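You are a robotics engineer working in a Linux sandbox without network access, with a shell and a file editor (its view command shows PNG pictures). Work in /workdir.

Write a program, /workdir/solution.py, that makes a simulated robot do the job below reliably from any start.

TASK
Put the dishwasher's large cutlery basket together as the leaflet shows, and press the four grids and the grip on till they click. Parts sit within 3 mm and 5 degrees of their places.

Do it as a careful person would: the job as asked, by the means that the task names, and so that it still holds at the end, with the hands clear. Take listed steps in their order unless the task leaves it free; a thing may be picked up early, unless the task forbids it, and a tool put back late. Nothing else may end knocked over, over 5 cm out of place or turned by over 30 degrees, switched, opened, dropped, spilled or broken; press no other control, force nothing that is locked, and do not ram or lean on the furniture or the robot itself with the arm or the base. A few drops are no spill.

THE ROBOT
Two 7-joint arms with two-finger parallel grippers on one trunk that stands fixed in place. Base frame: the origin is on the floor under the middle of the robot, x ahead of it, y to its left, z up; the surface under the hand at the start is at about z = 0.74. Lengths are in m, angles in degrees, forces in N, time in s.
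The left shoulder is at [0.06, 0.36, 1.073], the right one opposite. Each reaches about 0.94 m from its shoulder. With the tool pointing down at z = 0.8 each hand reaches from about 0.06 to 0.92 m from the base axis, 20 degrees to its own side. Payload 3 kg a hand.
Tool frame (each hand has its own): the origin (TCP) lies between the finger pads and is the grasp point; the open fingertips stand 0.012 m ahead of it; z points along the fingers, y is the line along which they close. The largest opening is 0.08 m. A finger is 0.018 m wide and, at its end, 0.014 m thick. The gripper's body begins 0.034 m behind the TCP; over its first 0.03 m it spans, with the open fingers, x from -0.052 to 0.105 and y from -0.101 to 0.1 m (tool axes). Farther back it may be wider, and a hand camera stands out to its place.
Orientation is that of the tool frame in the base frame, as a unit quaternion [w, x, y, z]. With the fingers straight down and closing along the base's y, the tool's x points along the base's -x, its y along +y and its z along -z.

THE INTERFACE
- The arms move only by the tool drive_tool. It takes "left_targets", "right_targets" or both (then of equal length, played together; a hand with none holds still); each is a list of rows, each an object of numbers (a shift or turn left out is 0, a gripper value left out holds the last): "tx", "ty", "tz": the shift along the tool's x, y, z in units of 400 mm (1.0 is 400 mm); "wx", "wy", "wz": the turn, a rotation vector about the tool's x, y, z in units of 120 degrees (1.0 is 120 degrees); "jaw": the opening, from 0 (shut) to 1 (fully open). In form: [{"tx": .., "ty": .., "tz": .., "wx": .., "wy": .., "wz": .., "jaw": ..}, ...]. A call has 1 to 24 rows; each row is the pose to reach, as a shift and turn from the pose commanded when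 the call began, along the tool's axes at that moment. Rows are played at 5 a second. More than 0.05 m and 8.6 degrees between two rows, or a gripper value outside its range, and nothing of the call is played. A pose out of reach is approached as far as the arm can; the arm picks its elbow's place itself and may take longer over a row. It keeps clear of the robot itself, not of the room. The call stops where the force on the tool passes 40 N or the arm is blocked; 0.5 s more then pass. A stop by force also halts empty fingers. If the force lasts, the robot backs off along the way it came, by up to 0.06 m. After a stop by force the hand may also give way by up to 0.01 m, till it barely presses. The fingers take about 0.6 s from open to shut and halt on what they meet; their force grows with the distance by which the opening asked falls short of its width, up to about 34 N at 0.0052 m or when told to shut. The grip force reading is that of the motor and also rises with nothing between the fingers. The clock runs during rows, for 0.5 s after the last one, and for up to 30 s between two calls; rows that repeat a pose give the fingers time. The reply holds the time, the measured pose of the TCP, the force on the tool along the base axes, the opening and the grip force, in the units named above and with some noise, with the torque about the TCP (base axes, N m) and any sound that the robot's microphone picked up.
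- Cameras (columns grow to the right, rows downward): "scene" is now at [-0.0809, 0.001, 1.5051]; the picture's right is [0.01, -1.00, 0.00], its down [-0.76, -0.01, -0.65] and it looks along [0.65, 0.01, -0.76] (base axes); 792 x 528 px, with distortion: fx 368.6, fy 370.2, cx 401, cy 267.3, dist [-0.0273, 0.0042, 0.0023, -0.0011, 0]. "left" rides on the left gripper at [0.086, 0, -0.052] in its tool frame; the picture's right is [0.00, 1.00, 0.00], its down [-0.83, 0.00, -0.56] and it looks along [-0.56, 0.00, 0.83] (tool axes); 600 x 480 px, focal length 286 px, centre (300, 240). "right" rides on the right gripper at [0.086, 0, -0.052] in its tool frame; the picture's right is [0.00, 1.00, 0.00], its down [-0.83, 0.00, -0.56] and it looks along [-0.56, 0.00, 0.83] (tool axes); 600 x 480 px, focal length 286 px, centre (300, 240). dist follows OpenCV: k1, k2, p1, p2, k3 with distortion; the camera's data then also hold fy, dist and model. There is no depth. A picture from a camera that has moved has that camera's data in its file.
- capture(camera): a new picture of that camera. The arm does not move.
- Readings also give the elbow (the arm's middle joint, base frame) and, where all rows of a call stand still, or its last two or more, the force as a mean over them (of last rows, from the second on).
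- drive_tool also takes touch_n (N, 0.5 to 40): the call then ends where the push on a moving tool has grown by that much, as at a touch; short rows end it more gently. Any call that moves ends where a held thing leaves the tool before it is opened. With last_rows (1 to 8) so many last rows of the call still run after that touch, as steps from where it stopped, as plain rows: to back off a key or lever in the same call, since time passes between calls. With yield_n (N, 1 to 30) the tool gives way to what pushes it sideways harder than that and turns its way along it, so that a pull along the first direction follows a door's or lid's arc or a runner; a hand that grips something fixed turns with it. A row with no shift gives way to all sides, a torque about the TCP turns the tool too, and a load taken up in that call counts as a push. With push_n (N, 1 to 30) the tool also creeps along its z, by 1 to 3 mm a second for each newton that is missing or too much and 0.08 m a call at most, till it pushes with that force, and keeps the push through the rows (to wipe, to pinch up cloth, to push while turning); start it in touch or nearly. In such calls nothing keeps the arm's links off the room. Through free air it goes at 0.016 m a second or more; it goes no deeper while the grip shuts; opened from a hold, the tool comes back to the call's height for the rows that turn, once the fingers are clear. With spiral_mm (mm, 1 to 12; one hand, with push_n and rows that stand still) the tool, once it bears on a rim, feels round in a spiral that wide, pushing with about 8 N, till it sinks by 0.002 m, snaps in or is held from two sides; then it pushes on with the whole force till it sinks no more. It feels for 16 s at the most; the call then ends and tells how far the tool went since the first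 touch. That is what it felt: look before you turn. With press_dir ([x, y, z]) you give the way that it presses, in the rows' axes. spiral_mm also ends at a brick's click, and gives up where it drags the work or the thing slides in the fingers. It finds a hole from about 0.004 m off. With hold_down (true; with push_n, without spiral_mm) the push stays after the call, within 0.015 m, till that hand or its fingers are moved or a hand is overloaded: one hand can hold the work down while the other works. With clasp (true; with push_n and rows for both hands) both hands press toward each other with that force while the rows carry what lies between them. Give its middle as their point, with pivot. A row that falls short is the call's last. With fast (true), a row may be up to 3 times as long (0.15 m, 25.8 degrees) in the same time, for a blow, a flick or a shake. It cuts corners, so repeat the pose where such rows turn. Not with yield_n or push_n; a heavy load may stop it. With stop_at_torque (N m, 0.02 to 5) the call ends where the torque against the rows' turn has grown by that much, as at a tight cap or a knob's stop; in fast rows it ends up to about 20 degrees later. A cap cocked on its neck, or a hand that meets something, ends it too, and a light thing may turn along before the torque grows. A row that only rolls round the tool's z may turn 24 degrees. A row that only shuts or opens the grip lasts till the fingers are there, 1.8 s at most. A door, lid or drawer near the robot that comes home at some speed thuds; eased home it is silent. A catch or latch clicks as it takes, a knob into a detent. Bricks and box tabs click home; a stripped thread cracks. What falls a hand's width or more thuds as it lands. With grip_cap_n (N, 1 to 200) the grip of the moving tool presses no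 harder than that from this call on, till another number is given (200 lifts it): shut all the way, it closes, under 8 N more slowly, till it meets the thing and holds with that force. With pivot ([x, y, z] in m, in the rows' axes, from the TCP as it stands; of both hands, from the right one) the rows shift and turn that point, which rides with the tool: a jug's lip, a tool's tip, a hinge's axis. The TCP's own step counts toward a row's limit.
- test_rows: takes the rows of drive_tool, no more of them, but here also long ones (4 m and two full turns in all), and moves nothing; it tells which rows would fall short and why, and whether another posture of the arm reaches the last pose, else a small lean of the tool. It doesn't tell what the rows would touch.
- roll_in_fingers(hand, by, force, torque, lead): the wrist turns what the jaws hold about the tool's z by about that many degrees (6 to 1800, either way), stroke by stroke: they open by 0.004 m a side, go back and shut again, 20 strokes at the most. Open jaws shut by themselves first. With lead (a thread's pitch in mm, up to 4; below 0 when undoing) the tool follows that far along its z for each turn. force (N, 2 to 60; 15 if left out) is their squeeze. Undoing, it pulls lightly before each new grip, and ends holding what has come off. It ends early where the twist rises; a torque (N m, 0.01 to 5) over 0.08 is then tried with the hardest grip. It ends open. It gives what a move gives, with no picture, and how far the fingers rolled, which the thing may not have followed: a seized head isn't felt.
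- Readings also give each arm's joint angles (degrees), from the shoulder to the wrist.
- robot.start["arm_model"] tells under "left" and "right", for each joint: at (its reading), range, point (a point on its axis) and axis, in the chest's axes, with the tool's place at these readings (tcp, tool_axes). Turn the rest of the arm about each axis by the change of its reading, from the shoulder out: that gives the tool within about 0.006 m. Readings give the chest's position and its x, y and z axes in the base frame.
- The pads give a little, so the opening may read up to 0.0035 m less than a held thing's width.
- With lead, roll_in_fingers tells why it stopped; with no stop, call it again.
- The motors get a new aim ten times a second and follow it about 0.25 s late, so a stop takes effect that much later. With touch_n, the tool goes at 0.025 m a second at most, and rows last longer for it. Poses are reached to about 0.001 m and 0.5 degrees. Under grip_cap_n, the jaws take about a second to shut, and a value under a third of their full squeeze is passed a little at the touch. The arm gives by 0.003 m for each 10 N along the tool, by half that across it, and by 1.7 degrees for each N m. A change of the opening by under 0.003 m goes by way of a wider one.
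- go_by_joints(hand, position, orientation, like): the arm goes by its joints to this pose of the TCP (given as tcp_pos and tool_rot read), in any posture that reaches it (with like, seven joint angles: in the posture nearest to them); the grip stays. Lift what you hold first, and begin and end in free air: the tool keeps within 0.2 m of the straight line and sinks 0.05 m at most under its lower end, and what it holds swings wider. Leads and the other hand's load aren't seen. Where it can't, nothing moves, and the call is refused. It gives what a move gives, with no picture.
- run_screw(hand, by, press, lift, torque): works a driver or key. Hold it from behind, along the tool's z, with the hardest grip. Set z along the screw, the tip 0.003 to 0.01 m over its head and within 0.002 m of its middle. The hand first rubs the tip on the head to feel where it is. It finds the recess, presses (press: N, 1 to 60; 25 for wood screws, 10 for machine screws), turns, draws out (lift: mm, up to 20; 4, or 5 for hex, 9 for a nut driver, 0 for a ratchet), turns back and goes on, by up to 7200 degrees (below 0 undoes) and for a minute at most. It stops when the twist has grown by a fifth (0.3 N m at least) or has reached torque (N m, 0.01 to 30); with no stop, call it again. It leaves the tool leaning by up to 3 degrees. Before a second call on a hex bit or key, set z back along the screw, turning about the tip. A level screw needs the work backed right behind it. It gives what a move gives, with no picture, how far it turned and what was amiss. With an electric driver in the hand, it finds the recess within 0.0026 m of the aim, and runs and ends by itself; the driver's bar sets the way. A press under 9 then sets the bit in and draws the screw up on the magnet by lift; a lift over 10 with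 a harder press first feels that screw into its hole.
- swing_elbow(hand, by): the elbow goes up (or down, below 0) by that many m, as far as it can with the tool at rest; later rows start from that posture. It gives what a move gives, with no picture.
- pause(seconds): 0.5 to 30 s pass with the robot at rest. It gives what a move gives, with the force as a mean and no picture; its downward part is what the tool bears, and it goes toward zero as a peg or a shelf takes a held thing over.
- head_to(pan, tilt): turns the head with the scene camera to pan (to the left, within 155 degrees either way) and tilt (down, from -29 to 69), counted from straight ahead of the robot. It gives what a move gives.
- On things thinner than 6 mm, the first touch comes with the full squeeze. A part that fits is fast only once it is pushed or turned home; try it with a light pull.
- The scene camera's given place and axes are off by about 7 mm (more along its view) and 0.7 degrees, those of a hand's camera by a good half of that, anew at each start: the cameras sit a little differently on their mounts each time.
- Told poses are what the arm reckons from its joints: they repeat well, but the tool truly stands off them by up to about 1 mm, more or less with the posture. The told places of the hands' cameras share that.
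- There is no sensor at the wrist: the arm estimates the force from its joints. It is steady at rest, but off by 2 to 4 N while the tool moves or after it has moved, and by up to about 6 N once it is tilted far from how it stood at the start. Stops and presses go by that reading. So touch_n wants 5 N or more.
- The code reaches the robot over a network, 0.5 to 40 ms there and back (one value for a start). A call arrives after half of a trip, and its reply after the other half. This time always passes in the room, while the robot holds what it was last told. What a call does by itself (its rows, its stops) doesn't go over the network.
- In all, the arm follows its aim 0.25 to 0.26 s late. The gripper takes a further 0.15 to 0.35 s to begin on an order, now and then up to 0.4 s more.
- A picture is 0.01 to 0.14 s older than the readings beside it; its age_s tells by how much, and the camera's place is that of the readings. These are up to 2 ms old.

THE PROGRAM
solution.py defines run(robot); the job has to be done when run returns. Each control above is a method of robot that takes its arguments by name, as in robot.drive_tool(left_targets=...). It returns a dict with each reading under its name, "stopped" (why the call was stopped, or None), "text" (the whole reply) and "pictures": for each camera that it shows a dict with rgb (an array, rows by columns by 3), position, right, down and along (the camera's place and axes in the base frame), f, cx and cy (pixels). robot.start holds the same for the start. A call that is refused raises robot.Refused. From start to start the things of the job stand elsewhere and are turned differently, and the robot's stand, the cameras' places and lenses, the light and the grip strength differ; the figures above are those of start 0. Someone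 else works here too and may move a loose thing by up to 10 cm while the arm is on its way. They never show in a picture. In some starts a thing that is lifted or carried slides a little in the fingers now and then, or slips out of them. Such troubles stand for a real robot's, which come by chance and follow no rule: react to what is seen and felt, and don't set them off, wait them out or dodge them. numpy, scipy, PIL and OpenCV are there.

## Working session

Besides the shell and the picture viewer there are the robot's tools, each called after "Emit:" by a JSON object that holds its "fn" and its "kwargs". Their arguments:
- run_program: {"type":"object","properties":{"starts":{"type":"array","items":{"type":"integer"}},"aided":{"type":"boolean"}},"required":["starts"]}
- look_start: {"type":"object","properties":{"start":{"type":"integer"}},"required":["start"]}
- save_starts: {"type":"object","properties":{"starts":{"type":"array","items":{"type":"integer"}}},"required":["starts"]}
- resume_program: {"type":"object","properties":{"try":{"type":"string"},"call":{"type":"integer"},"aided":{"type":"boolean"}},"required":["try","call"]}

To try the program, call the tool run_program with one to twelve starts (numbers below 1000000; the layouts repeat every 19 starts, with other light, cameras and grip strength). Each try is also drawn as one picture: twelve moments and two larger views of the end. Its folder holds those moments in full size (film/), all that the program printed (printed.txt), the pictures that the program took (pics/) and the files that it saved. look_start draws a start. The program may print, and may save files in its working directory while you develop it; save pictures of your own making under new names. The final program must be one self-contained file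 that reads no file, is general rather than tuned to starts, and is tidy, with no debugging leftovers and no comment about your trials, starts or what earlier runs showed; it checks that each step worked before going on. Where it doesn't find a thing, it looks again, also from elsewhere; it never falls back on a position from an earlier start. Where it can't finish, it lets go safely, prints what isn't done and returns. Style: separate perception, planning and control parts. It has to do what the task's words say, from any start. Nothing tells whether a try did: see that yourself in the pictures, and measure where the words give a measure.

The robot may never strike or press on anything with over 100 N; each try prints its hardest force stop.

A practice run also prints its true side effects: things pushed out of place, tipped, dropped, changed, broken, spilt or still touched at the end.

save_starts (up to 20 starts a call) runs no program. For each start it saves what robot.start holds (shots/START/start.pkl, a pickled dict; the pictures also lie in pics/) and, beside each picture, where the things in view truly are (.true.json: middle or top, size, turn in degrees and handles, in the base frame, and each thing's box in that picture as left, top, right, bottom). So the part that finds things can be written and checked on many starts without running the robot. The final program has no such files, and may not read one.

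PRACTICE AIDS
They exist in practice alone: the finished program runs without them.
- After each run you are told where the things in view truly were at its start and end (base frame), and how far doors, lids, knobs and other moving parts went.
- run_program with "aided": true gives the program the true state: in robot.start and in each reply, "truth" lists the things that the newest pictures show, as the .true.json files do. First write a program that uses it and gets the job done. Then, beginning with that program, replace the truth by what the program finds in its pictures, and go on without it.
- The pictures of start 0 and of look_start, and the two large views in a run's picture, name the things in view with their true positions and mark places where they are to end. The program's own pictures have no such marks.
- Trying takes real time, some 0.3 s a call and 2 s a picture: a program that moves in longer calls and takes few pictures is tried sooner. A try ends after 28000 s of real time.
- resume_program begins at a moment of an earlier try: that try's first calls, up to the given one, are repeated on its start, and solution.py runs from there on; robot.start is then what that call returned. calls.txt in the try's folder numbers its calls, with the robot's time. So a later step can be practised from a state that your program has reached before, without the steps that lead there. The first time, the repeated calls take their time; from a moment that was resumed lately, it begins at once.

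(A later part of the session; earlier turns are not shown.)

```bash
cd /workdir; cmp solution.py dev/solution_026.py && echo same; wc -l solution.py dev/p*.py; cat dev/mk.sh; for f in dev/p*.py; do diff -q $f dev/old8/$(basename $f); done
```

```text
same
  1793 solution.py
    79 dev/p0_head.py
   178 dev/p1_shapes.py
   419 dev/p2_vision.py
   281 dev/p3_scene.py
   296 dev/p4_planning.py
   150 dev/p5_control.py
   392 dev/p6_job.py
  3588 total
#!/bin/bash
# mk.sh extra...: solution.py = p*.py + extras
cd /workdir/dev; cat p[0-9]_*.py "$@" > ../solution.py; python3 -c "compile(open('/workdir/solution.py').read(),'s','exec')"
Files dev/p2_vision.py and dev/old8/p2_vision.py differ
```

```bash
cd /workdir/dev; cat p0_head.py p2_vision.py
```

```text
"""Put the dishwasher's large cutlery basket together as its leaflet shows.

The handle wall goes in first, then the four dividers, the four grids and the grip. Things are found by fitting
models of their edges to the pictures of the hand cameras. Each part is measured again in the fingers, together with
the basket, and lowered into its seat by touch. A plate is then checked by sight, a grid or the grip by its click.

The file holds, in this order: geometry, the parts' models, perception, planning, control, and the job itself.
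"""

import functools
import itertools

import cv2
import numpy as np
from scipy.ndimage import maximum_filter
from scipy.spatial import cKDTree
from scipy.spatial.transform import Rotation

MM = 0.001
DEG = np.pi / 180


# ======================================================================================
# Geometry: poses are 4 x 4 matrices, lengths in m, angles in degrees unless told otherwise
# ======================================================================================

def shift(x=0.0, y=0.0, z=0.0):
    pose = np.eye(4)
    pose[:3, 3] = x, y, z
    return pose


def turn(axis, degrees):
    pose = np.eye(4)
    pose[:3, :3] = Rotation.from_euler(axis, degrees, degrees=True).as_matrix()
    return pose


def inverse(pose):
    return np.linalg.inv(pose)


def apply(pose, points):
    return np.asarray(points) @ pose[:3, :3].T + pose[:3, 3]


def from_vector(vector):
    """The pose for a shift and a rotation vector (radians)."""
    pose = shift(*vector[:3])
    pose[:3, :3] = Rotation.from_rotvec(vector[3:]).as_matrix()
    return pose


def to_vector(pose):
    return np.r_[pose[:3, 3], Rotation.from_matrix(pose[:3, :3]).as_rotvec()]


def apart(a, b):
    """Distance and angle between two poses."""
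    vector = to_vector(inverse(a) @ b)
    return np.linalg.norm(vector[:3]), np.linalg.norm(vector[3:]) / DEG


def raised(pose, height):
    return shift(z=height) @ pose


def yaw_of(pose):
    return np.arctan2(pose[1, 0], pose[0, 0]) / DEG


def lean_of(pose):
    return np.arccos(np.clip(pose[2, 2], -1, 1)) / DEG


def spread(mm, degrees):
    """Standard deviations of a pose, along and about its own axes."""
    return np.r_[np.broadcast_to(mm, 3) * MM, np.broadcast_to(degrees, 3) * DEG]


# ======================================================================================
# Perception: fitting the models' edges to pictures
# ======================================================================================

TONES = {"orange": (1, -0.5, -0.5), "dark": (0, -0.3, -0.7), "white": (0.6, 0.4, 0)}
CONTRAST = {"orange": 35.0, "dark": 18.0, "white": 30.0, "busy": 13.0, None: 25.0}
PATCH = 20      # pixels; over so small a patch a part stands out from its background in one way


class Estimate:
    """A pose that a fit may adjust, held by a prior."""

    def __init__(self, pose, sigma=None):
        self.pose = self.prior = pose
        self.sigma = sigma
        self.error = sigma      # standard deviations after a fit


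class Body:
    """A shape that rides on an estimate. If that has no sigma, it only hides what lies behind it."""

    def __init__(self, shape, estimate):
        self.shape, self.estimate = shape, estimate
        self.support = 0.0      # share of its visible edge points that the pictures bear out
        self.weakest = 0.0      # that share in the picture that agrees least
        self.count = 0          # their number

    @property
    def pose(self):
        return self.estimate.pose

    @property
    def merit(self):
        return self.support * self.count


class Picture:
    """A camera picture with its told pose, the camera's mounting error and the arm's own."""

    def __init__(self, data, mount, blinds=()):
        self.rgb = data["rgb"]
        self.focal = np.array([data["f"], data.get("fy", data["f"])])
        self.centre = np.array([data["cx"], data["cy"]]) - 0.5
        self.dist = np.asarray(data.get("dist", np.zeros(5)), float)
        self.told = shift(*data["position"])
        axes = np.c_[data["right"], data["down"], data["along"]]
        self.told[:3, :3] = Rotation.from_matrix(axes).as_matrix()
        self.mount = mount
        self.sway = Estimate(np.eye(4))
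        self.blinds = list(blinds)
        self._layers = {}

    @property
    def pose(self):
        return self.told @ self.sway.pose @ self.mount.pose

    def shift_view(self, seen, true):
        """Set the arm's error so that a thing that was seen at one pose shows at another."""
        self.sway.pose = inverse(self.told) @ true @ inverse(seen) @ self.told @ self.sway.pose

    def project(self, points):
        """Pixels of points in the base frame, and whether they lie in the picture."""
        local = apply(inverse(self.pose), points)
        depth = np.maximum(local[:, 2:], 1e-4)
        flat = local[:, :2] / depth
        if self.dist.any():
            k1, k2, p1, p2, _ = self.dist
            x, y = flat.T
            r2 = np.minimum(x * x + y * y, 3.0)
            gain = 1 + k1 * r2 + k2 * r2 * r2
            flat = np.c_[x * gain + 2 * p1 * x * y + p2 * (r2 + 2 * x * x),
                         y * gain + p1 * (r2 + 2 * y * y) + 2 * p2 * x * y]
        pixels = flat * self.focal + self.centre
        limit = np.array(self.rgb.shape[1::-1]) - 5
        return pixels, (local[:, 2] > 0.01) & np.all((pixels > 4) & (pixels < limit), axis=1)

    def layer(self, tone, blur=0.6):
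        """The picture as one channel in which things of that tone are bright; for no tone, in colour."""
        if (tone, blur) not in self._layers:
            mixed = self._busyness() if tone == "busy" else self.rgb.astype(np.float32)
            mixed = mixed @ np.float32(TONES[tone]) if tone in TONES else mixed
            self._layers[tone, blur] = cv2.GaussianBlur(mixed, (0, 0), blur)
        return self._layers[tone, blur]

    def _busyness(self):
        """From 0 on plain surfaces to 40 on lattices."""
        shade = np.log(self.layer("white") + 20)
        ripple = np.abs(shade - cv2.GaussianBlur(shade, (0, 0), 1.5))
        ripple = cv2.morphologyEx(ripple, cv2.MORPH_CLOSE, np.ones((5, 5)))
        return np.minimum(500 * cv2.morphologyEx(ripple, cv2.MORPH_OPEN, np.ones((7, 7))), 40)


def sample(image, pixels, method=cv2.INTER_CUBIC):
    """Values of an image at an array of sub-pixel places."""
    pixels = pixels.astype(np.float32)
    return cv2.remap(image, pixels[..., 0], pixels[..., 1], method, borderMode=cv2.BORDER_REPLICATE)


def is_orange(colours):
    return colours[..., 0] - colours[..., 1] > 0.17 * (colours.sum(axis=-1) + 30)


def contrasts(picture, tone, pixels, normals, width):
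    """The steps in tone or colour across edge points, inward, levelling off at 1."""
    layer, across = picture.layer(tone, max(0.6, round(1.2 * width) / 2 * (width > 1))), normals * max(width, 1.0)
    steps = sample(layer, pixels - across, cv2.INTER_LINEAR) - sample(layer, pixels + across, cv2.INTER_LINEAR)
    steps = steps.reshape(*pixels.shape[:2], -1) / CONTRAST[tone]
    return steps / np.sqrt(1 + np.einsum("snc,snc->sn", steps, steps))[..., None]


def ray_hits(body, eye, points):
    """For the rays from the eye through the points: is the body met before them, and behind them?"""
    back = inverse(body.pose)
    origin = apply(back, eye).astype(np.float32)
    rays = (apply(back, points) - origin).astype(np.float32)
    slopes = 1 / np.where(np.abs(rays) < 1e-9, np.float32(1e-9), rays)

    def spans(boxes, slopes):
        enter, leave = 0, np.inf
        for axis in range(3):
            low = slopes[:, axis, None] * (boxes[:, 0, axis] - origin[axis])
            high = slopes[:, axis, None] * (boxes[:, 1, axis] - origin[axis])
            enter, leave = np.maximum(enter, np.minimum(low, high)), np.minimum(leave, np.maximum(low, high))
        return enter, enter < leave

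    before, behind = np.zeros((2, len(points)), bool)
    near = np.flatnonzero(spans(body.shape.bounds[None].astype(np.float32), slopes)[1])
    enter, hit = spans(body.shape.boxes.astype(np.float32), slopes[near])
    before[near] = np.any(hit & (enter < 1), axis=1)
    behind[near] = np.any(hit & (enter >= 1), axis=1)
    return before, behind


class Outline:
    """The edge points of a body that a picture can show."""

    def __init__(self, picture, body, others):
        self.picture, self.body = picture, body
        shape, eye = body.shape, picture.pose[:3, 3]
        sight = apply(inverse(body.pose), eye) - shape.points
        sight /= np.linalg.norm(sight, axis=1, keepdims=True)
        facing = np.einsum("nkj,nj->nk", shape.faces, sight)
        rim = facing.min(axis=1) <= 0
        pixels, inside = picture.project(apply(body.pose, shape.points))
        lengthwise = np.abs(np.sum(shape.tangents * sight, axis=1)) > 0.97
        index = np.flatnonzero(inside & (facing.max(axis=1) > 0) & ~lengthwise & (rim | shape.creases))
        probes = apply(body.pose, shape.points[index] + 0.1 * MM * shape.faces[index].sum(axis=1))
        hidden, backed = ray_hits(body, eye, probes)
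        for other in itertools.chain(others, picture.blinds):
            if other is not body:
                before, behind = ray_hits(other, eye, probes)
                hidden |= before
                backed |= behind & (other.shape.tone == shape.tone)
        keep = ~hidden & (shape.creases[index] | ~backed)
        self.index, self.free = index[keep], ((rim[index] & ~backed) | (shape.tone == "orange"))[keep]
        self.locate()
        self.room = self._room()
        sorts = np.c_[self.pixels // PATCH, shape.outward[self.index] * shape.creases[self.index, None], self.free]
        self.patches = np.unique(sorts, axis=0, return_inverse=True)[1].ravel()

    def locate(self):
        """Project the points, with the normals that lead out of the body in the picture."""
        shape, pose = self.body.shape, self.body.pose
        points = shape.points[self.index]
        self.pixels = self.picture.project(apply(pose, points))[0]
        along = self.picture.project(apply(pose, points + MM * shape.tangents[self.index]))[0] - self.pixels
        out = self.picture.project(apply(pose, points + MM * shape.outward[self.index]))[0] - self.pixels
        normals = np.c_[along[:, 1], -along[:, 0]] / np.linalg.norm(along, axis=1, keepdims=True)
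        self.normals = normals * np.where(np.sum(normals * out, axis=1) < 0, -1, 1)[:, None]

    def _room(self):
        """How far one may look from each point without meeting a like edge; 0 where edges merge."""
        room = np.where(self.free, np.inf, 2.0)
        if len(room):
            i, j = cKDTree(self.pixels).query_pairs(12, output_type="ndarray").T
            i, j = np.r_[i, j], np.r_[j, i]
            gap = np.abs(np.sum((self.pixels[j] - self.pixels[i]) * self.normals[i], axis=1))
            alike = np.sum(self.normals[i] * self.normals[j], axis=1)
            rival = (gap > 0.5) & (alike > 0.9) & self.free[j] & self.free[i]
            np.minimum.at(room, i[rival], np.maximum(0.6 * gap[rival], 2.0))
            merged = (gap > 0.3) & (gap < 2.0) & (np.abs(alike) > 0.97) & (self.free[j] | ~self.free[i])
            room[i[merged]] = 0
            firsts = np.unique(self.pixels.round() @ (1, 4096), return_index=True)[1]
            room[np.setdiff1d(np.arange(len(room)), firsts)] = 0        # a pixel counts only once
        return room

    def _hues(self, inner, outer):
        """For each point, the mix of colours in which the body is brighter than what lies next to it there.

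        An orange part stands out by its colour, but in deep shade by its darkness and in glare by its brightness.
        """
        if self.body.shape.tone == "orange":
            light, around = inner.sum(axis=1), outer.sum(axis=1)
            shaded = is_orange(inner) & (around > 3 * light)
            glaring = ~is_orange(inner) & (inner[:, 0] > 1.03 * inner[:, 1]) & (light > np.maximum(1.2 * around, 300))
            return np.select([shaded[:, None], glaring[:, None]], [TONES["dark"], TONES["white"]], TONES["orange"])
        sums = np.zeros((len(self.index), 3))
        np.add.at(sums, self.patches, contrasts(self.picture, None, self.pixels[None], self.normals, 1.0)[0])
        return (0.7 * sums / (np.linalg.norm(sums, axis=1, keepdims=True) + 0.1))[self.patches]

    def match(self, reach):
        """Look along each normal for the edge. Sets where it was found and how much it counts."""
        self.locate()
        self.found, self.weights = self.pixels, np.zeros(len(self.index))
        if not len(self.index):
            return
        steps = np.arange(-reach - 1.0, reach + 1.01, 0.5)
        places = self.pixels[:, None] + steps[None, :, None] * self.normals[:, None]
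        colours = sample(self.picture.layer(None), places)
        profile = np.einsum("nsc,nc->ns", colours, self._hues(colours[:, 0], colours[:, -1]))
        slope = profile[:, :-2] - profile[:, 2:]
        left, middle, right = slope[:, :-2], slope[:, 1:-1], slope[:, 2:]
        peaks = (middle >= left) & (middle > right) & (middle > 0)
        merit = np.where(peaks, middle * np.exp(-0.5 * (steps[2:-2] / (0.7 * reach)) ** 2), 0)
        rows, best = np.arange(len(merit)), merit.argmax(axis=1)
        left, middle, right = left[rows, best], middle[rows, best], right[rows, best]
        fine = 0.25 * (left - right) / np.minimum(left - 2 * middle + right, -1e-6)
        self.found = self.pixels + (steps[2:-2][best] + np.clip(fine, -0.5, 0.5))[:, None] * self.normals
        usable = (merit[rows, best] > 0) & (self.room >= reach)
        self.weights = np.where(usable, np.clip((middle - 1.0) / 5.0, 0, 1), 0)

    def misses(self):
        """Distances in pixels from the projected edges out to the found ones."""
        points = apply(self.body.pose, self.body.shape.points[self.index])
        return np.sum((self.found - self.picture.project(points)[0]) * self.normals, axis=1)

    def slopes(self):
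        """How the projected edges move with the body, the camera's mount and the arm's sway."""
        picture, points = self.picture, self.body.shape.points[self.index]
        to_camera = inverse(picture.pose) @ self.body.estimate.pose
        local = apply(to_camera, points)
        gain = self.normals * picture.focal / local[:, 2:]
        pull = np.c_[gain, -np.sum(gain * local[:, :2], axis=1) / local[:, 2]]
        on_body, on_arm = pull @ to_camera[:3, :3], pull @ picture.mount.pose[:3, :3].T
        return [(self.body.estimate, np.c_[on_body, np.cross(points, on_body)]),
                (picture.mount, -np.c_[pull, np.cross(local, pull)]),
                (picture.sway, -np.c_[on_arm, np.cross(apply(picture.mount.pose, local), on_arm)])]


EDGE_NOISE = 0.6    # pixels; more than the true scatter, as neighbouring points err alike


def fit(pictures, bodies, reaches=(2, 2, 2, 1.5, 1.5)):
    """Adjust every estimate that has a sigma until the bodies' edges meet those in the pictures."""
    fitted = [body for body in bodies if body.estimate.sigma is not None]
    free = [body.estimate for body in fitted] + [e for picture in pictures for e in (picture.sway, picture.mount)]
    slots = {}
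    for estimate in free:
        if estimate.sigma is not None and estimate not in slots:
            slots[estimate] = np.arange(6) + 6 * len(slots)
    size = 6 * len(slots) + len(pictures) * len(fitted)
    swell = np.zeros(size - 6 * len(slots))     # the blur makes bright things look larger
    for stage, reach in enumerate(reaches):
        if stage in (0, len(reaches) - 2):
            outlines = [Outline(picture, body, bodies) for picture in pictures for body in fitted]
        for outline in outlines:
            outline.match(reach)
        for _ in range(3):
            normal, push = np.zeros((size, size)), np.zeros(size)
            for number, outline in enumerate(outlines):
                miss = outline.misses() - swell[number] * outline.free
                weights = outline.weights / (1 + (miss / (0.25 * reach)) ** 2) ** 2 / EDGE_NOISE ** 2
                parts = [(slots[owner], slope) for owner, slope in outline.slopes() if owner in slots]
                parts.append(([6 * len(slots) + number], outline.free[:, None]))
                columns, slope = np.concatenate([p[0] for p in parts]), np.hstack([p[1] for p in parts])
                normal[np.ix_(columns, columns)] += slope.T @ (slope * weights[:, None])
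                push[columns] += slope.T @ (miss * weights)
            sigma = np.concatenate([estimate.sigma for estimate in slots] + [np.full(len(swell), 0.3)])
            strain = np.concatenate([to_vector(inverse(e.prior) @ e.pose) for e in slots] + [swell])
            normal += np.diag(sigma ** -2.0)
            step = np.linalg.solve(normal, push - strain / sigma ** 2)
            for estimate, columns in slots.items():
                estimate.pose = estimate.pose @ from_vector(step[columns])
            swell += step[6 * len(slots):]
    errors = np.sqrt(np.diag(np.linalg.inv(normal)))
    for outline, amount in zip(outlines, swell):
        outline.left_over = outline.misses() - amount * outline.free
        outline.good = (np.abs(outline.left_over) < 0.6) & (outline.weights > 0.2)
    for body in fitted:
        good = [outline.good[outline.room > 0] for outline in outlines if outline.body is body]
        body.count = int(sum(map(np.sum, good)))
        body.support = body.count / max(sum(map(len, good)), 1)
        body.weakest = min((each.mean() for each in good if len(each) >= 20), default=0.0)
    for estimate, columns in slots.items():
        estimate.error = errors[columns]
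    return outlines


# --------------------------------------------------------------------------------------
# Searching: trying a shape at many places and turns on a level
# --------------------------------------------------------------------------------------

def outline_scores(picture, shape, pose, shifts, step, others, tone):
    """How well a shape's edges show at each of some shifts of a pose, in a tone or in any colours."""
    outline = Outline(picture, Body(shape, Estimate(pose)), others)
    chosen = np.flatnonzero((outline.room > 0) & (outline.free | (tone is None)))
    thinning = 1 + len(chosen) // (250 if tone else 800)
    chosen = chosen[np.argsort(outline.patches[chosen], kind="stable")][::thinning]
    if len(chosen) < 12:
        return np.zeros(len(shifts))
    to_camera = inverse(picture.pose)
    local = np.float32(apply(to_camera @ pose, shape.points[outline.index[chosen]]))
    width = 0.7 * step * picture.focal[0] / np.linalg.norm(local.mean(axis=0))
    local = local + np.float32(shifts @ to_camera[:3, :3].T)[:, None]
    pixels = local[..., :2] / np.maximum(local[..., 2:], 0.01) * np.float32(picture.focal) + np.float32(picture.centre)
    steps = contrasts(picture, tone, pixels, np.float32(outline.normals[chosen]), width)
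    if tone is None:
        patches = np.add.reduceat(steps, np.flatnonzero(np.diff(outline.patches[chosen], prepend=-1)), axis=1)
        steps = np.linalg.norm(patches, axis=2, keepdims=True)
    return steps.sum(axis=(1, 2)) / (len(chosen) + 10)


def scan(picture, shape, pose, frame, radius, step, turns, others=(), tone=None, heights=(0,)):
    """Try a pose's shifts along a frame's axes and turns about its z. Returns the peaks of the score, best first."""
    ticks = np.arange(-radius, radius + step / 2, step)
    grid = np.stack(np.meshgrid(ticks, ticks, heights), axis=-1) @ frame[:3, :3].T
    results = []
    for angle in turns:
        turned = frame @ turn("z", angle) @ inverse(frame) @ pose
        scores = outline_scores(picture, shape, turned, grid.reshape(-1, 3), step, others, tone).reshape(grid.shape[:3])
        peaks = (scores == maximum_filter(scores, 3)) & (scores > 0)
        results += [(scores[peaks][k], shift(*grid[peaks][k]) @ turned) for k in np.argsort(-scores[peaks])[:2]]
    return sorted(results, key=lambda result: -result[0])


def upright_at(pose):
    """The frame in which a thing on the table shifts and turns."""
    return shift(*pose[:3, 3])


def likely_poses(picture, kind, pose, others, radius, angle, frame=None, heights=(0,)):
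    """The poses within a radius and an angle of a rough one at which a picture shows the most of a thing."""
    count = int(np.ceil(angle * DEG * np.linalg.norm(np.ptp(kind.hull.bounds, axis=0)) / (5 * MM)))
    peaks = scan(picture, kind.shape, pose, upright_at(pose) if frame is None else frame, radius, 1.25 * MM,
                 np.linspace(-angle, angle, 2 * count + 1), others, "orange" if kind.clicks else None, heights)
    return distinct([found for _, found in peaks[:20]], 3 * MM, 3)


def fitted_from(pictures, kind, pose, sigma, others):
    body = Body(kind.shape, Estimate(pose, sigma))
    fit(pictures, [body, *others], (6, 4, 3, 2, 1.5) if kind.clicks else (2, 2, 2, 1.5, 1.5))
    return body


def distinct(poses, distance, angle):
    """The poses that differ from those before them."""
    kept = []
    for pose in poses:
        if all(np.any(np.greater(apart(pose, other), (distance, angle))) for other in kept):
            kept.append(pose)
    return kept


def track(pictures, kind, pose, sigma, others, frame=None, heights=(0,)):
    """Fit a thing that is either where it was thought to be, or up to some 2 cm and 20 degrees from there."""
    def best():
        return max(bodies, key=lambda body: body.merit * (1.05 if body is bodies[0] else 1.0))

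    starts, bodies = [pose], []
    for radius, angle in ((7.5 * MM, 4), (20 * MM, 8 if kind is BASKET else 20)):
        for picture in pictures:
            starts += likely_poses(picture, kind, pose, others, radius, angle, frame, heights)[:3]
        starts = distinct(starts, MM, 1)
        bodies += [fitted_from(pictures, kind, start, sigma, others) for start in starts[len(bodies):]]
        heights = (best().pose[2, 3] - pose[2, 3],) if len(heights) > 1 else heights
    return best()


def screened(camera, points, hulls):
    """Which points are hidden from a camera's pose behind any of the hulls?"""
    points = np.atleast_2d(points)
    return np.any([ray_hits(hull, camera[:3, 3], points)[0] for hull in hulls] + [np.zeros(len(points))], axis=0)


def search(picture, kind, rest, centres, yaws, radius, count, hulls, tone):
    """The likeliest poses of a thing that rests like `rest` within a radius of any of the centres."""
    results, chosen = [], []
    thin = np.ptp(kind.hull.bounds, axis=0) < 6 * MM      # seen edge-on, a plate looks like any line
    for x, y in centres:
        sight = apply(shift(x, y) @ rest, kind.middle) - picture.pose[:3, 3]
        sight /= np.linalg.norm(sight)
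        turns = [yaw for yaw in yaws if np.all(np.abs(sight @ (turn("z", yaw) @ rest)[:3, :3])[thin] > 0.25)]
        results += scan(picture, kind.hull, shift(x, y) @ rest, shift(x, y), radius, 5 * MM, turns, tone=tone)
    for score, pose in sorted(results, key=lambda result: -result[0]):
        if score < 0.15 or len(chosen) == count:
            break
        if (all(np.linalg.norm((pose - other)[:3, 3]) > 0.02 for other in chosen)
                and not screened(picture.pose, apply(pose, kind.middle), hulls)[0]):
            chosen.append(pose)
    return chosen


def busy_cells(picture, cells, height, hulls):
    """The cells of the table, 0.1 m wide, over which a lattice shows at a height."""
    ticks = np.linspace(-0.045, 0.045, 7)
    spread_out = np.array([(x, y, height) for x in ticks for y in ticks])
    chosen = []
    for cell in cells:
        points = spread_out + np.r_[cell, 0]
        pixels, inside = picture.project(points)
        busy = sample(picture.layer("busy", 3), pixels[None], cv2.INTER_LINEAR)[0] > 13
        if np.any(busy & inside & ~screened(picture.pose, points, hulls)):
            chosen.append(cell)
    return chosen


def orange_spots(picture, height):
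    """Middles of the orange patches in a picture, taken to lie at a height above the table."""
    mask = cv2.morphologyEx(is_orange(picture.layer(None, 0.8)).astype(np.uint8), cv2.MORPH_CLOSE, np.ones((5, 5)))
    _, _, stats, middles = cv2.connectedComponentsWithStats(mask)
    spots = []
    for area, middle in zip(stats[1:, cv2.CC_STAT_AREA], middles[1:]):
        ray = picture.pose[:3, :3] @ np.r_[(middle - picture.centre) / picture.focal, 1]
        depth = (TABLE + height - picture.pose[2, 3]) / min(ray[2], -0.01)
        if area * (depth / picture.focal[0]) ** 2 > 2e-4 and depth < 1.2:
            spots.append((picture.pose[:3, 3] + depth * ray)[:2])
    return spots
```

```bash
cd /workdir/dev; cat p6_job.py
```

```text
# ======================================================================================
# The job
# ======================================================================================

# Places on the table to look at when searching, with the yaw to look from
SURVEY = [(0.66, 0.0, 20), (0.64, 0.1, -10), (0.66, -0.38, 0), (0.66, 0.4, 0),
          (0.5, -0.2, 40), (0.5, 0.2, -40), (0.8, -0.3, -20), (0.8, 0.35, 20),
          (0.5, -0.5, -30), (0.5, 0.5, 30), (0.75, -0.02, 35), (0.75, 0.05, -35), (0.85, -0.47, 0), (0.85, 0.5, 0)]
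NUDGES = np.array([(0, 0), (0, 0), (2.5, 0), (-2.5, 0), (0, 2), (0, -2)]) * MM      # for a part that won't go in
TRIES = 12


class Job:
    def __init__(self, robot):
        self.robot = robot
        self.hands = {side: Hand(robot, side) for side in SIDES}
        self.scene = Scene()
        self.searched = []      # the places looked at since the last part was fitted
        self.astray = None      # a part that has got lost, where it last was

    def run(self):
        try:
            self.persist(self.get_ready)
            for kind, seat in STEPS:
                self.persist(self.fit_part, kind, seat)
            print("The basket is put together.")
        except (Trouble, self.robot.Refused) as trouble:
            missing = [kind.name for kind, _ in STEPS[len(self.scene.fitted):]]
            print(f"Not fitted: {', '.join(missing)} ({trouble}).")
        self.clear_away()

    def persist(self, step, *arguments):
        for left in reversed(range(TRIES)):
            try:
                return step(*arguments)
            except Trouble as trouble:
                if not left or isinstance(trouble, Stuck):
                    raise
                if isinstance(trouble, Lost):
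                    self.astray = trouble.part
                print(f"Trying again: {trouble}.")

    # ---------------------------------------------------------------- moving

    def other(self, hand):
        return self.hands[opposite(hand.side)]

    def gets_through(self, hand, poses):
        balls = self.other(hand).balls()
        enough = min(ARM_GAP, arm_gap(hand.side, [hand.pose], balls) - 0.01)
        return arm_gap(hand.side, poses, balls) > enough and hand.can_follow(poses)

    def find_way(self, hand, goal, tries=7):
        ways = routes(hand.side, hand.pose, goal, self.scene.cloud(), hand.gap, hand.hang)
        return next((poses for poses in itertools.islice(ways, tries) if self.gets_through(hand, poses)), None)

    def park(self, hand):
        def at_rest():
            return apart(hand.pose, rest_pose(hand.side))[0] < 0.02

        if not at_rest():
            way = self.find_way(hand, rest_pose(hand.side))
            hand.drive(way or between(hand.side, hand.pose, raised(hand.pose, max(1.1 - hand.pose[2, 3], 0.01))))
        if hand.twisted or not at_rest():
            hand.unwind()

    def make_room(self, hand, goal):
        """Send the other hand away if it stands in the straight way to a goal."""
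        if not self.gets_through(hand, between(hand.side, hand.pose, goal)):
            self.park(self.other(hand))

    def reach(self, hand, goal, gap=None):
        """Take a hand over the things to a pose; the other one makes room if it is empty. Tells whether it went."""
        other = self.other(hand)
        poses = self.find_way(hand, goal, 7 if other.load else 2)
        if not poses and not other.load:
            self.park(other)
            poses = self.find_way(hand, goal)
        if not poses and hand.twisted:
            self.park(hand)
            poses = self.find_way(hand, goal)
        if poses:
            hand.follow(poses, gap)
        return bool(poses)

    def travel(self, hand, goal, gap=None):
        if not self.reach(hand, goal, gap):
            self.park(hand)
            if not self.reach(hand, goal, gap):
                raise Trouble(f"the {hand.side} hand finds no way")

    def clear_away(self):
        for hand in self.hands.values():
            try:
                if hand.load:
                    self.set_aside(hand)
                self.park(hand)
            except Trouble as trouble:
                print(f"The {hand.side} hand isn't cleared away: {trouble}.")

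    # ---------------------------------------------------------------- looking

    def picture(self, hand):
        return hand.picture(self.other(hand))

    def look(self, hand, target, distance, yaws, pitch, balls=None):
        """A picture of a point from near the wished view; None if the hand can't get to any."""
        if balls is None and self.other(hand).load:
            balls = self.other(hand).balls()
        for view in itertools.islice(viewpoints(hand.side, target, distance, yaws, pitch, self.scene, balls), 6):
            there = np.all(np.less(apart(view, hand.pose), (0.015, 4))) and hand.gap > WIDE - 0.005
            if there or self.reach(hand, view, WIDE):
                return self.picture(hand)
        return None

    def look_around(self, hand, target):
        """Pictures of a point from afar and from three sides, in which it shows at different places."""
        ahead, outward = bearing(hand.side, target), 0.12 * SIDES[hand.side]
        views = [(0.4, ahead, 10, outward), (0.27, ahead - 70, 0, 0.08), (0.27, ahead, 30, 0),
                 (0.27, ahead + 70, 0, -0.08)]
        for distance, yaw, pitch, aside in views:
            yield self.look(hand, target + apply(turn("z", yaw), [0, aside, 0]), distance, [yaw], pitch)

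    def survey(self, near=None):
        """Pictures of the table by the free hands, one after another, beginning near a point."""
        spots = SURVEY if near is None else sorted(SURVEY, key=lambda spot: np.linalg.norm(spot[:2] - near[:2]))
        for x, y, yaw in sorted(spots, key=self.searched.count):
            self.searched.append((x, y, yaw))
            hand, place = self.hands["left" if y > 0 else "right"], np.array([x, y, TABLE + 0.03])
            picture = self.look(self.other(hand) if hand.load else hand, place, 0.46, [yaw], 10)
            if picture:
                yield picture

    def find_basket(self):
        """Search for the basket. Returns the picture that shows it."""
        for picture in self.survey(self.scene.basket.middle if self.scene.basket else None):
            if self.scene.measure_basket(picture, anywhere=True) is not None:
                return picture
        raise Trouble("the basket isn't to be seen")

    def get_ready(self):
        """Find the basket and the leaflet, and learn from the basket how each hand's camera sits."""
        for hand in self.hands.values():
            self.park(hand)
        self.scene.leaflet = self.scene.basket = None
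        from_head = Picture(self.robot.capture(camera="scene")["pictures"]["scene"], Estimate(np.eye(4)))
        self.scene.measure_leaflet([from_head])
        overviews = [self.find_basket()]
        for hand in (self.hands["right"], self.hands["left"]):
            pictures = [picture for picture in self.look_around(hand, self.scene.basket.middle) if picture]
            if not self.scene.calibrate(hand.mount, pictures):
                raise Trouble(f"the {hand.side} camera's views of the basket don't agree")
            overviews.append(pictures[0])
        self.scene.measure_leaflet(overviews)

    def find(self, kind):
        """The loose parts of a kind. Where none is known they are searched for, in the end also as fallen ones."""
        scene = self.scene
        for _ in range(2):
            pictures = () if scene.known(kind) else self.survey(np.array([0.66, -0.3 if kind.clicks else 0.4]))
            for count, picture in enumerate(pictures):
                scene.take_stock(picture, kind)
                if not scene.missing(kind) or (scene.known(kind) and count):
                    break
            if scene.known(kind):
                return scene.known(kind)
            scene.dropped.add(kind)
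        raise Stuck(f"no {kind.name} is to be seen")

    def trace(self, part):
        """Look from several sides at the place where a part has got lost."""
        self.scene.dropped.add(part.kind)
        place = np.r_[part.middle[:2], TABLE + 0.02]
        hand = self.hands["left" if place[1] > 0 else "right"]
        for yaw in bearing(hand.side, place) + np.array([0, 70, -70]):
            picture = self.look(hand, place, 0.36, [yaw], 0) if self.scene.missing(part.kind) else None
            if picture:
                self.scene.measure_basket(picture)
                self.scene.take_stock(picture, part.kind)

    def check(self, part, pictures):
        """Measure a loose part afresh. If it has gone, it is forgotten, and searched for in the newest picture."""
        if not self.scene.confirm(part, pictures):
            self.scene.loose.remove(part)
            self.scene.take_stock(pictures[0], part.kind)
            raise Trouble(f"a {part.kind.name} isn't where it was")

    def inspect(self, hand, part, yaws):
        """Check a loose part from near by. Returns the pictures taken."""
        picture = self.look(hand, part.middle, 0.26, yaws, 5)
        if picture:
            self.check(part, [picture])
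        return [picture] if picture else []

    def watch(self, hand, goal, kind, attempt=0):
        """Pictures of the work at a seat: the working hand's own, and the other hand's, from anew at each attempt."""
        balls = hand.balls(raised(goal @ hand.hold, kind.depth), goal @ hand.hold)
        angle = (60, 40, 75)[attempt % 3] if kind is DIVIDER else (50, 70, 30)[attempt % 3]
        yaws = yaw_of(goal) + np.array([angle, 180 - angle, -angle, angle - 180])
        aside = self.look(self.other(hand), raised(goal, kind.depth + 0.02)[:3, 3], 0.34, yaws, 25, balls)
        return [picture for picture in (self.picture(hand), aside) if picture]

    # ---------------------------------------------------------------- fetching

    def fetch(self, kind, seat):
        """Pick up a part for a seat: one that has landed on the basket, else the handiest. Returns the hand."""
        parts, goals = self.find(kind), self.scene.goals(seat)
        effort, part = min(((plan_transfer(part, goals, self.scene.cloud(part))[0], part) for part in parts),
                           key=lambda option: (option[1].middle[2] < TABLE + 0.08, option[0]))
        cloud = self.scene.cloud(part)
        stops = plan_relay(part, goals, cloud) if kind.clicks and effort > 45 else None
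        if stops:
            return self.pick(self.put_down(self.pick(part, stops), stops), goals)
        if effort < np.inf or not (kind.clicks or part.fallen):
            return self.pick(part, goals)
        effort, giver, pose = plan_handover(part, goals, cloud) if part.fallen else (np.inf, None, None)
        if effort < np.inf:
            part.pose = pose
            return self.pick(part, meeting_poses(giver), [giver], face_grasps)
        self.drag(part)
        raise Trouble(f"the {kind.name} had to be dragged into the open")

    def pick(self, part, goals, sides=SIDES, grasps=top_grasps):
        """Look at a part from aside and from above, take it and lift it. Returns the hand."""
        def plan(sides):
            _, side, grasp = plan_transfer(part, goals, self.scene.cloud(part), sides, grasps)
            if grasp is None:
                self.scene.loose.remove(part)
                raise Trouble(f"no grasp takes the {part.kind.name} to its place")
            return self.hands[side], grasp

        hand, grasp = plan(sides)
        yaw = heading(hand.side, part.pose @ grasp.approach)[0]
        aside = self.inspect(hand, part, [yaw - 50, yaw + 50])
        hand, grasp = plan([hand.side])
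        part.tried.append((hand.side, grasp))
        self.travel(hand, raised(part.pose @ grasp.approach, LOOK_HEIGHT), WIDE)
        self.check(part, [self.picture(hand), *aside])
        goal = part.pose @ grasp.approach
        self.make_room(hand, goal)
        hand.move(raised(goal, 0.045), grasp.opening)
        if hand.lower(goal, 0.04, 0, 0.005) > grasp.leeway or not hand.take(part, grasp):
            hand.rise(LOOK_HEIGHT)
            raise Trouble(f"the fingers didn't get hold of the {part.kind.name}")
        self.scene.take_away(part)
        hand.rise(0.04)
        return hand

    def drag(self, part):
        """Put the shut fingers on a part and slide it away from what it lies next to."""
        plan = plan_drag(part, self.scene.cloud(part))
        if plan is None:
            self.scene.loose.remove(part)
            raise Trouble(f"the {part.kind.name} can't be got at")
        hand, start, end = self.hands[plan[0]], *plan[1:]
        self.travel(hand, raised(start, LOOK_HEIGHT), 0)
        self.make_room(hand, end)
        pressed = hand.lower(start, 0.03, -0.016, 0.003, force=6) - 1.5 * MM
        hand.drive(between(hand.side, raised(start, pressed), raised(end, pressed), 0.01))
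        part.pose = shift(*(hand.pose - start)[:2, 3]) @ part.pose
        hand.rise(LOOK_HEIGHT)
        self.inspect(hand, part, [bearing(hand.side, part.middle)])

    def hand_over(self, giver, seat):
        """Pass a plate that is held by its face to the other hand, which takes it by its top. Returns that hand."""
        taker, kind, cloud = self.other(giver), giver.load, self.scene.cloud()
        self.park(taker)
        meeting = plan_setting(giver.side, kind, giver.hold, meeting_poses(giver.side), cloud)[1]
        self.travel(giver, meeting @ giver.hold)
        part = giver.part
        grasp = plan_transfer(part, self.scene.goals(seat), cloud, [taker.side])[2]
        if grasp is None:
            raise Stuck(f"the {taker.side} hand can't take the {kind.name} on to its seat")
        goal = part.pose @ grasp.hold
        near, far = goal @ shift(z=-0.04), goal @ shift(z=-0.12)
        self.travel(taker, far, grasp.opening + 0.01)
        taker.move(near)
        if not (taker.drive(between(taker.side, near, goal, 0.005), touch_n=8) and taker.take(part, grasp)):
            taker.move(far)
            raise Trouble(f"the {taker.side} hand didn't get hold of the {kind.name}")
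        giver.release()
        giver.move(giver.pose @ shift(z=-0.1))
        return taker

    def put_down(self, hand, places):
        """Set the held part on the table, at the handiest of some poses."""
        goal = plan_setting(hand.side, hand.load, hand.hold, places, self.scene.cloud())[1] @ hand.hold
        self.travel(hand, raised(goal, 0.03))
        hand.lower(goal, 0.02, -0.012, 0.003, force=6)
        part = hand.part
        hand.release()
        self.scene.loose.append(part)
        hand.rise(LOOK_HEIGHT)
        return part

    def set_aside(self, hand):
        attitudes = [turn("x", 90), turn("x", -90)] if hand.holds_by_face else [np.eye(4)]
        self.put_down(hand, [place @ turn("z", yaw) @ hand.load.resting(attitude) for attitude in attitudes
                             for place in free_places(self.scene.cloud()) for yaw in range(0, 360, 90)])

    # ---------------------------------------------------------------- fitting

    def fit_part(self, kind, seat):
        if self.astray:
            part, self.astray = self.astray, None
            self.trace(part)
        hand = next((hand for hand in self.hands.values() if hand.load), None) or self.fetch(kind, seat)
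        if hand.holds_by_face:
            hand = self.hand_over(hand, seat)
        try:
            goal = self.insert(hand, seat)
        except Lost as loss:        # unless it had clicked by then, or is a plate that may have dropped into its seat
            goal = least_turned(self.scene.goals(seat), loss.part.pose)
            if not (hand.clicked if kind.clicks else np.linalg.norm((goal - loss.part.pose)[:2, 3]) < 0.02):
                raise
        hand.release()
        self.persist(hand.move, raised(hand.pose, 0.06))
        if not kind.clicks and not self.persist(self.see_home, hand, kind, seat, goal):
            raise Lost(f"the {kind.name} isn't in its seat", Thing(kind, goal))
        self.scene.fitted.append((kind, seat))
        self.searched.clear()

    def line_up(self, hand, seat, attempt):
        """Hold the part over its seat and measure both. Returns the part's goal and the height of its release."""
        kind, low = hand.load, attempt > 0
        for failures in range(4):
            effort, goal, release = plan_setting(hand.side, kind, hand.hold, self.scene.goals(seat), self.scene.cloud())
            if effort == np.inf:
                if kind.clicks:
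                    self.set_aside(hand)
                raise Trouble(f"the {hand.side} hand can't take the {kind.name} to its seat")
            height = kind.depth + 0.015 if low else CRUISE - goal[2, 3]
            if low:
                hand.move(raised(goal @ hand.hold, height))
            else:
                self.travel(hand, raised(goal @ hand.hold, height))
            pictures, part = self.watch(hand, goal, kind, attempt + failures // 2), hand.part
            basket = self.scene.gauge(pictures, part, hand.pose)
            if basket is None:
                low = False
                self.find_basket()
                continue
            hand.hold = inverse(part.pose) @ hand.pose
            goal = least_turned(both_ways(basket @ seat), goal)
            if np.all(np.less(apart(raised(goal, height), part.pose), (0.006, 3))):
                return goal, release
        raise Trouble(f"the {kind.name} can't be lined up with its seat")

    def insert(self, hand, seat):
        """Bring the held part into its seat. Returns the seat's pose."""
        kind = hand.load
        for attempt, nudge in enumerate(NUDGES * (0.6 if kind.clicks else 1.0)):
            goal, release = self.line_up(hand, seat, attempt)
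            tool, above = goal @ shift(*nudge) @ hand.hold, kind.depth + 0.008
            self.make_room(hand, raised(tool, release))
            if self.enter(hand, tool, above, release):
                return goal
            hand.rise(max(above + 0.007 - hand.height_over(tool), 0.01))
        raise Trouble(f"the {kind.name} doesn't go in")

    @staticmethod
    def enter(hand, tool, above, release):
        """Lower the held part, feeling its way. Tells whether it got to its seat, and clicked if it should."""
        kind = hand.load
        if hand.lower(tool, hand.height_over(tool), above, 0.005) > above + 0.003:
            return False
        height = hand.lower(tool, above, release or -0.004, 0.002 if kind.clicks else 0.005)
        if kind.clicks and not hand.clicked and height < 4 * MM:
            hand.lower(tool, height, height - 0.009, 0.002, force=20)
        return hand.clicked if kind.clicks else height < release + 2.5 * MM

    def see_home(self, hand, kind, seat, goal):
        """Does a plate that has been let go sit in its seat? One that stands proud is pushed down."""
        top = raised(goal @ hand.hold, kind.hull.bounds[1, 2] - kind.tips)
        for attempt in range(3):
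            offset = self.scene.offset_from_seat(self.watch(hand, goal, kind, attempt), kind, seat)
            if offset is not None and np.all(np.less(apart(np.eye(4), offset), (2.5 * MM, 3))):
                return True
            self.travel(hand, raised(top, LOOK_HEIGHT), 0)
            height = hand.lower(top, LOOK_HEIGHT, -0.006, 0.004, force=10)
            hand.move(raised(top, LOOK_HEIGHT))
            if abs(height) < 2 * MM and (offset is None or np.all(np.less(apart(np.eye(4), offset), (4 * MM, 4)))):
                return True
        if offset is not None:
            self.scene.loose.append(Thing(kind, self.scene.basket.pose @ seat @ offset))
        return False


def run(robot):
    Job(robot).run()
```

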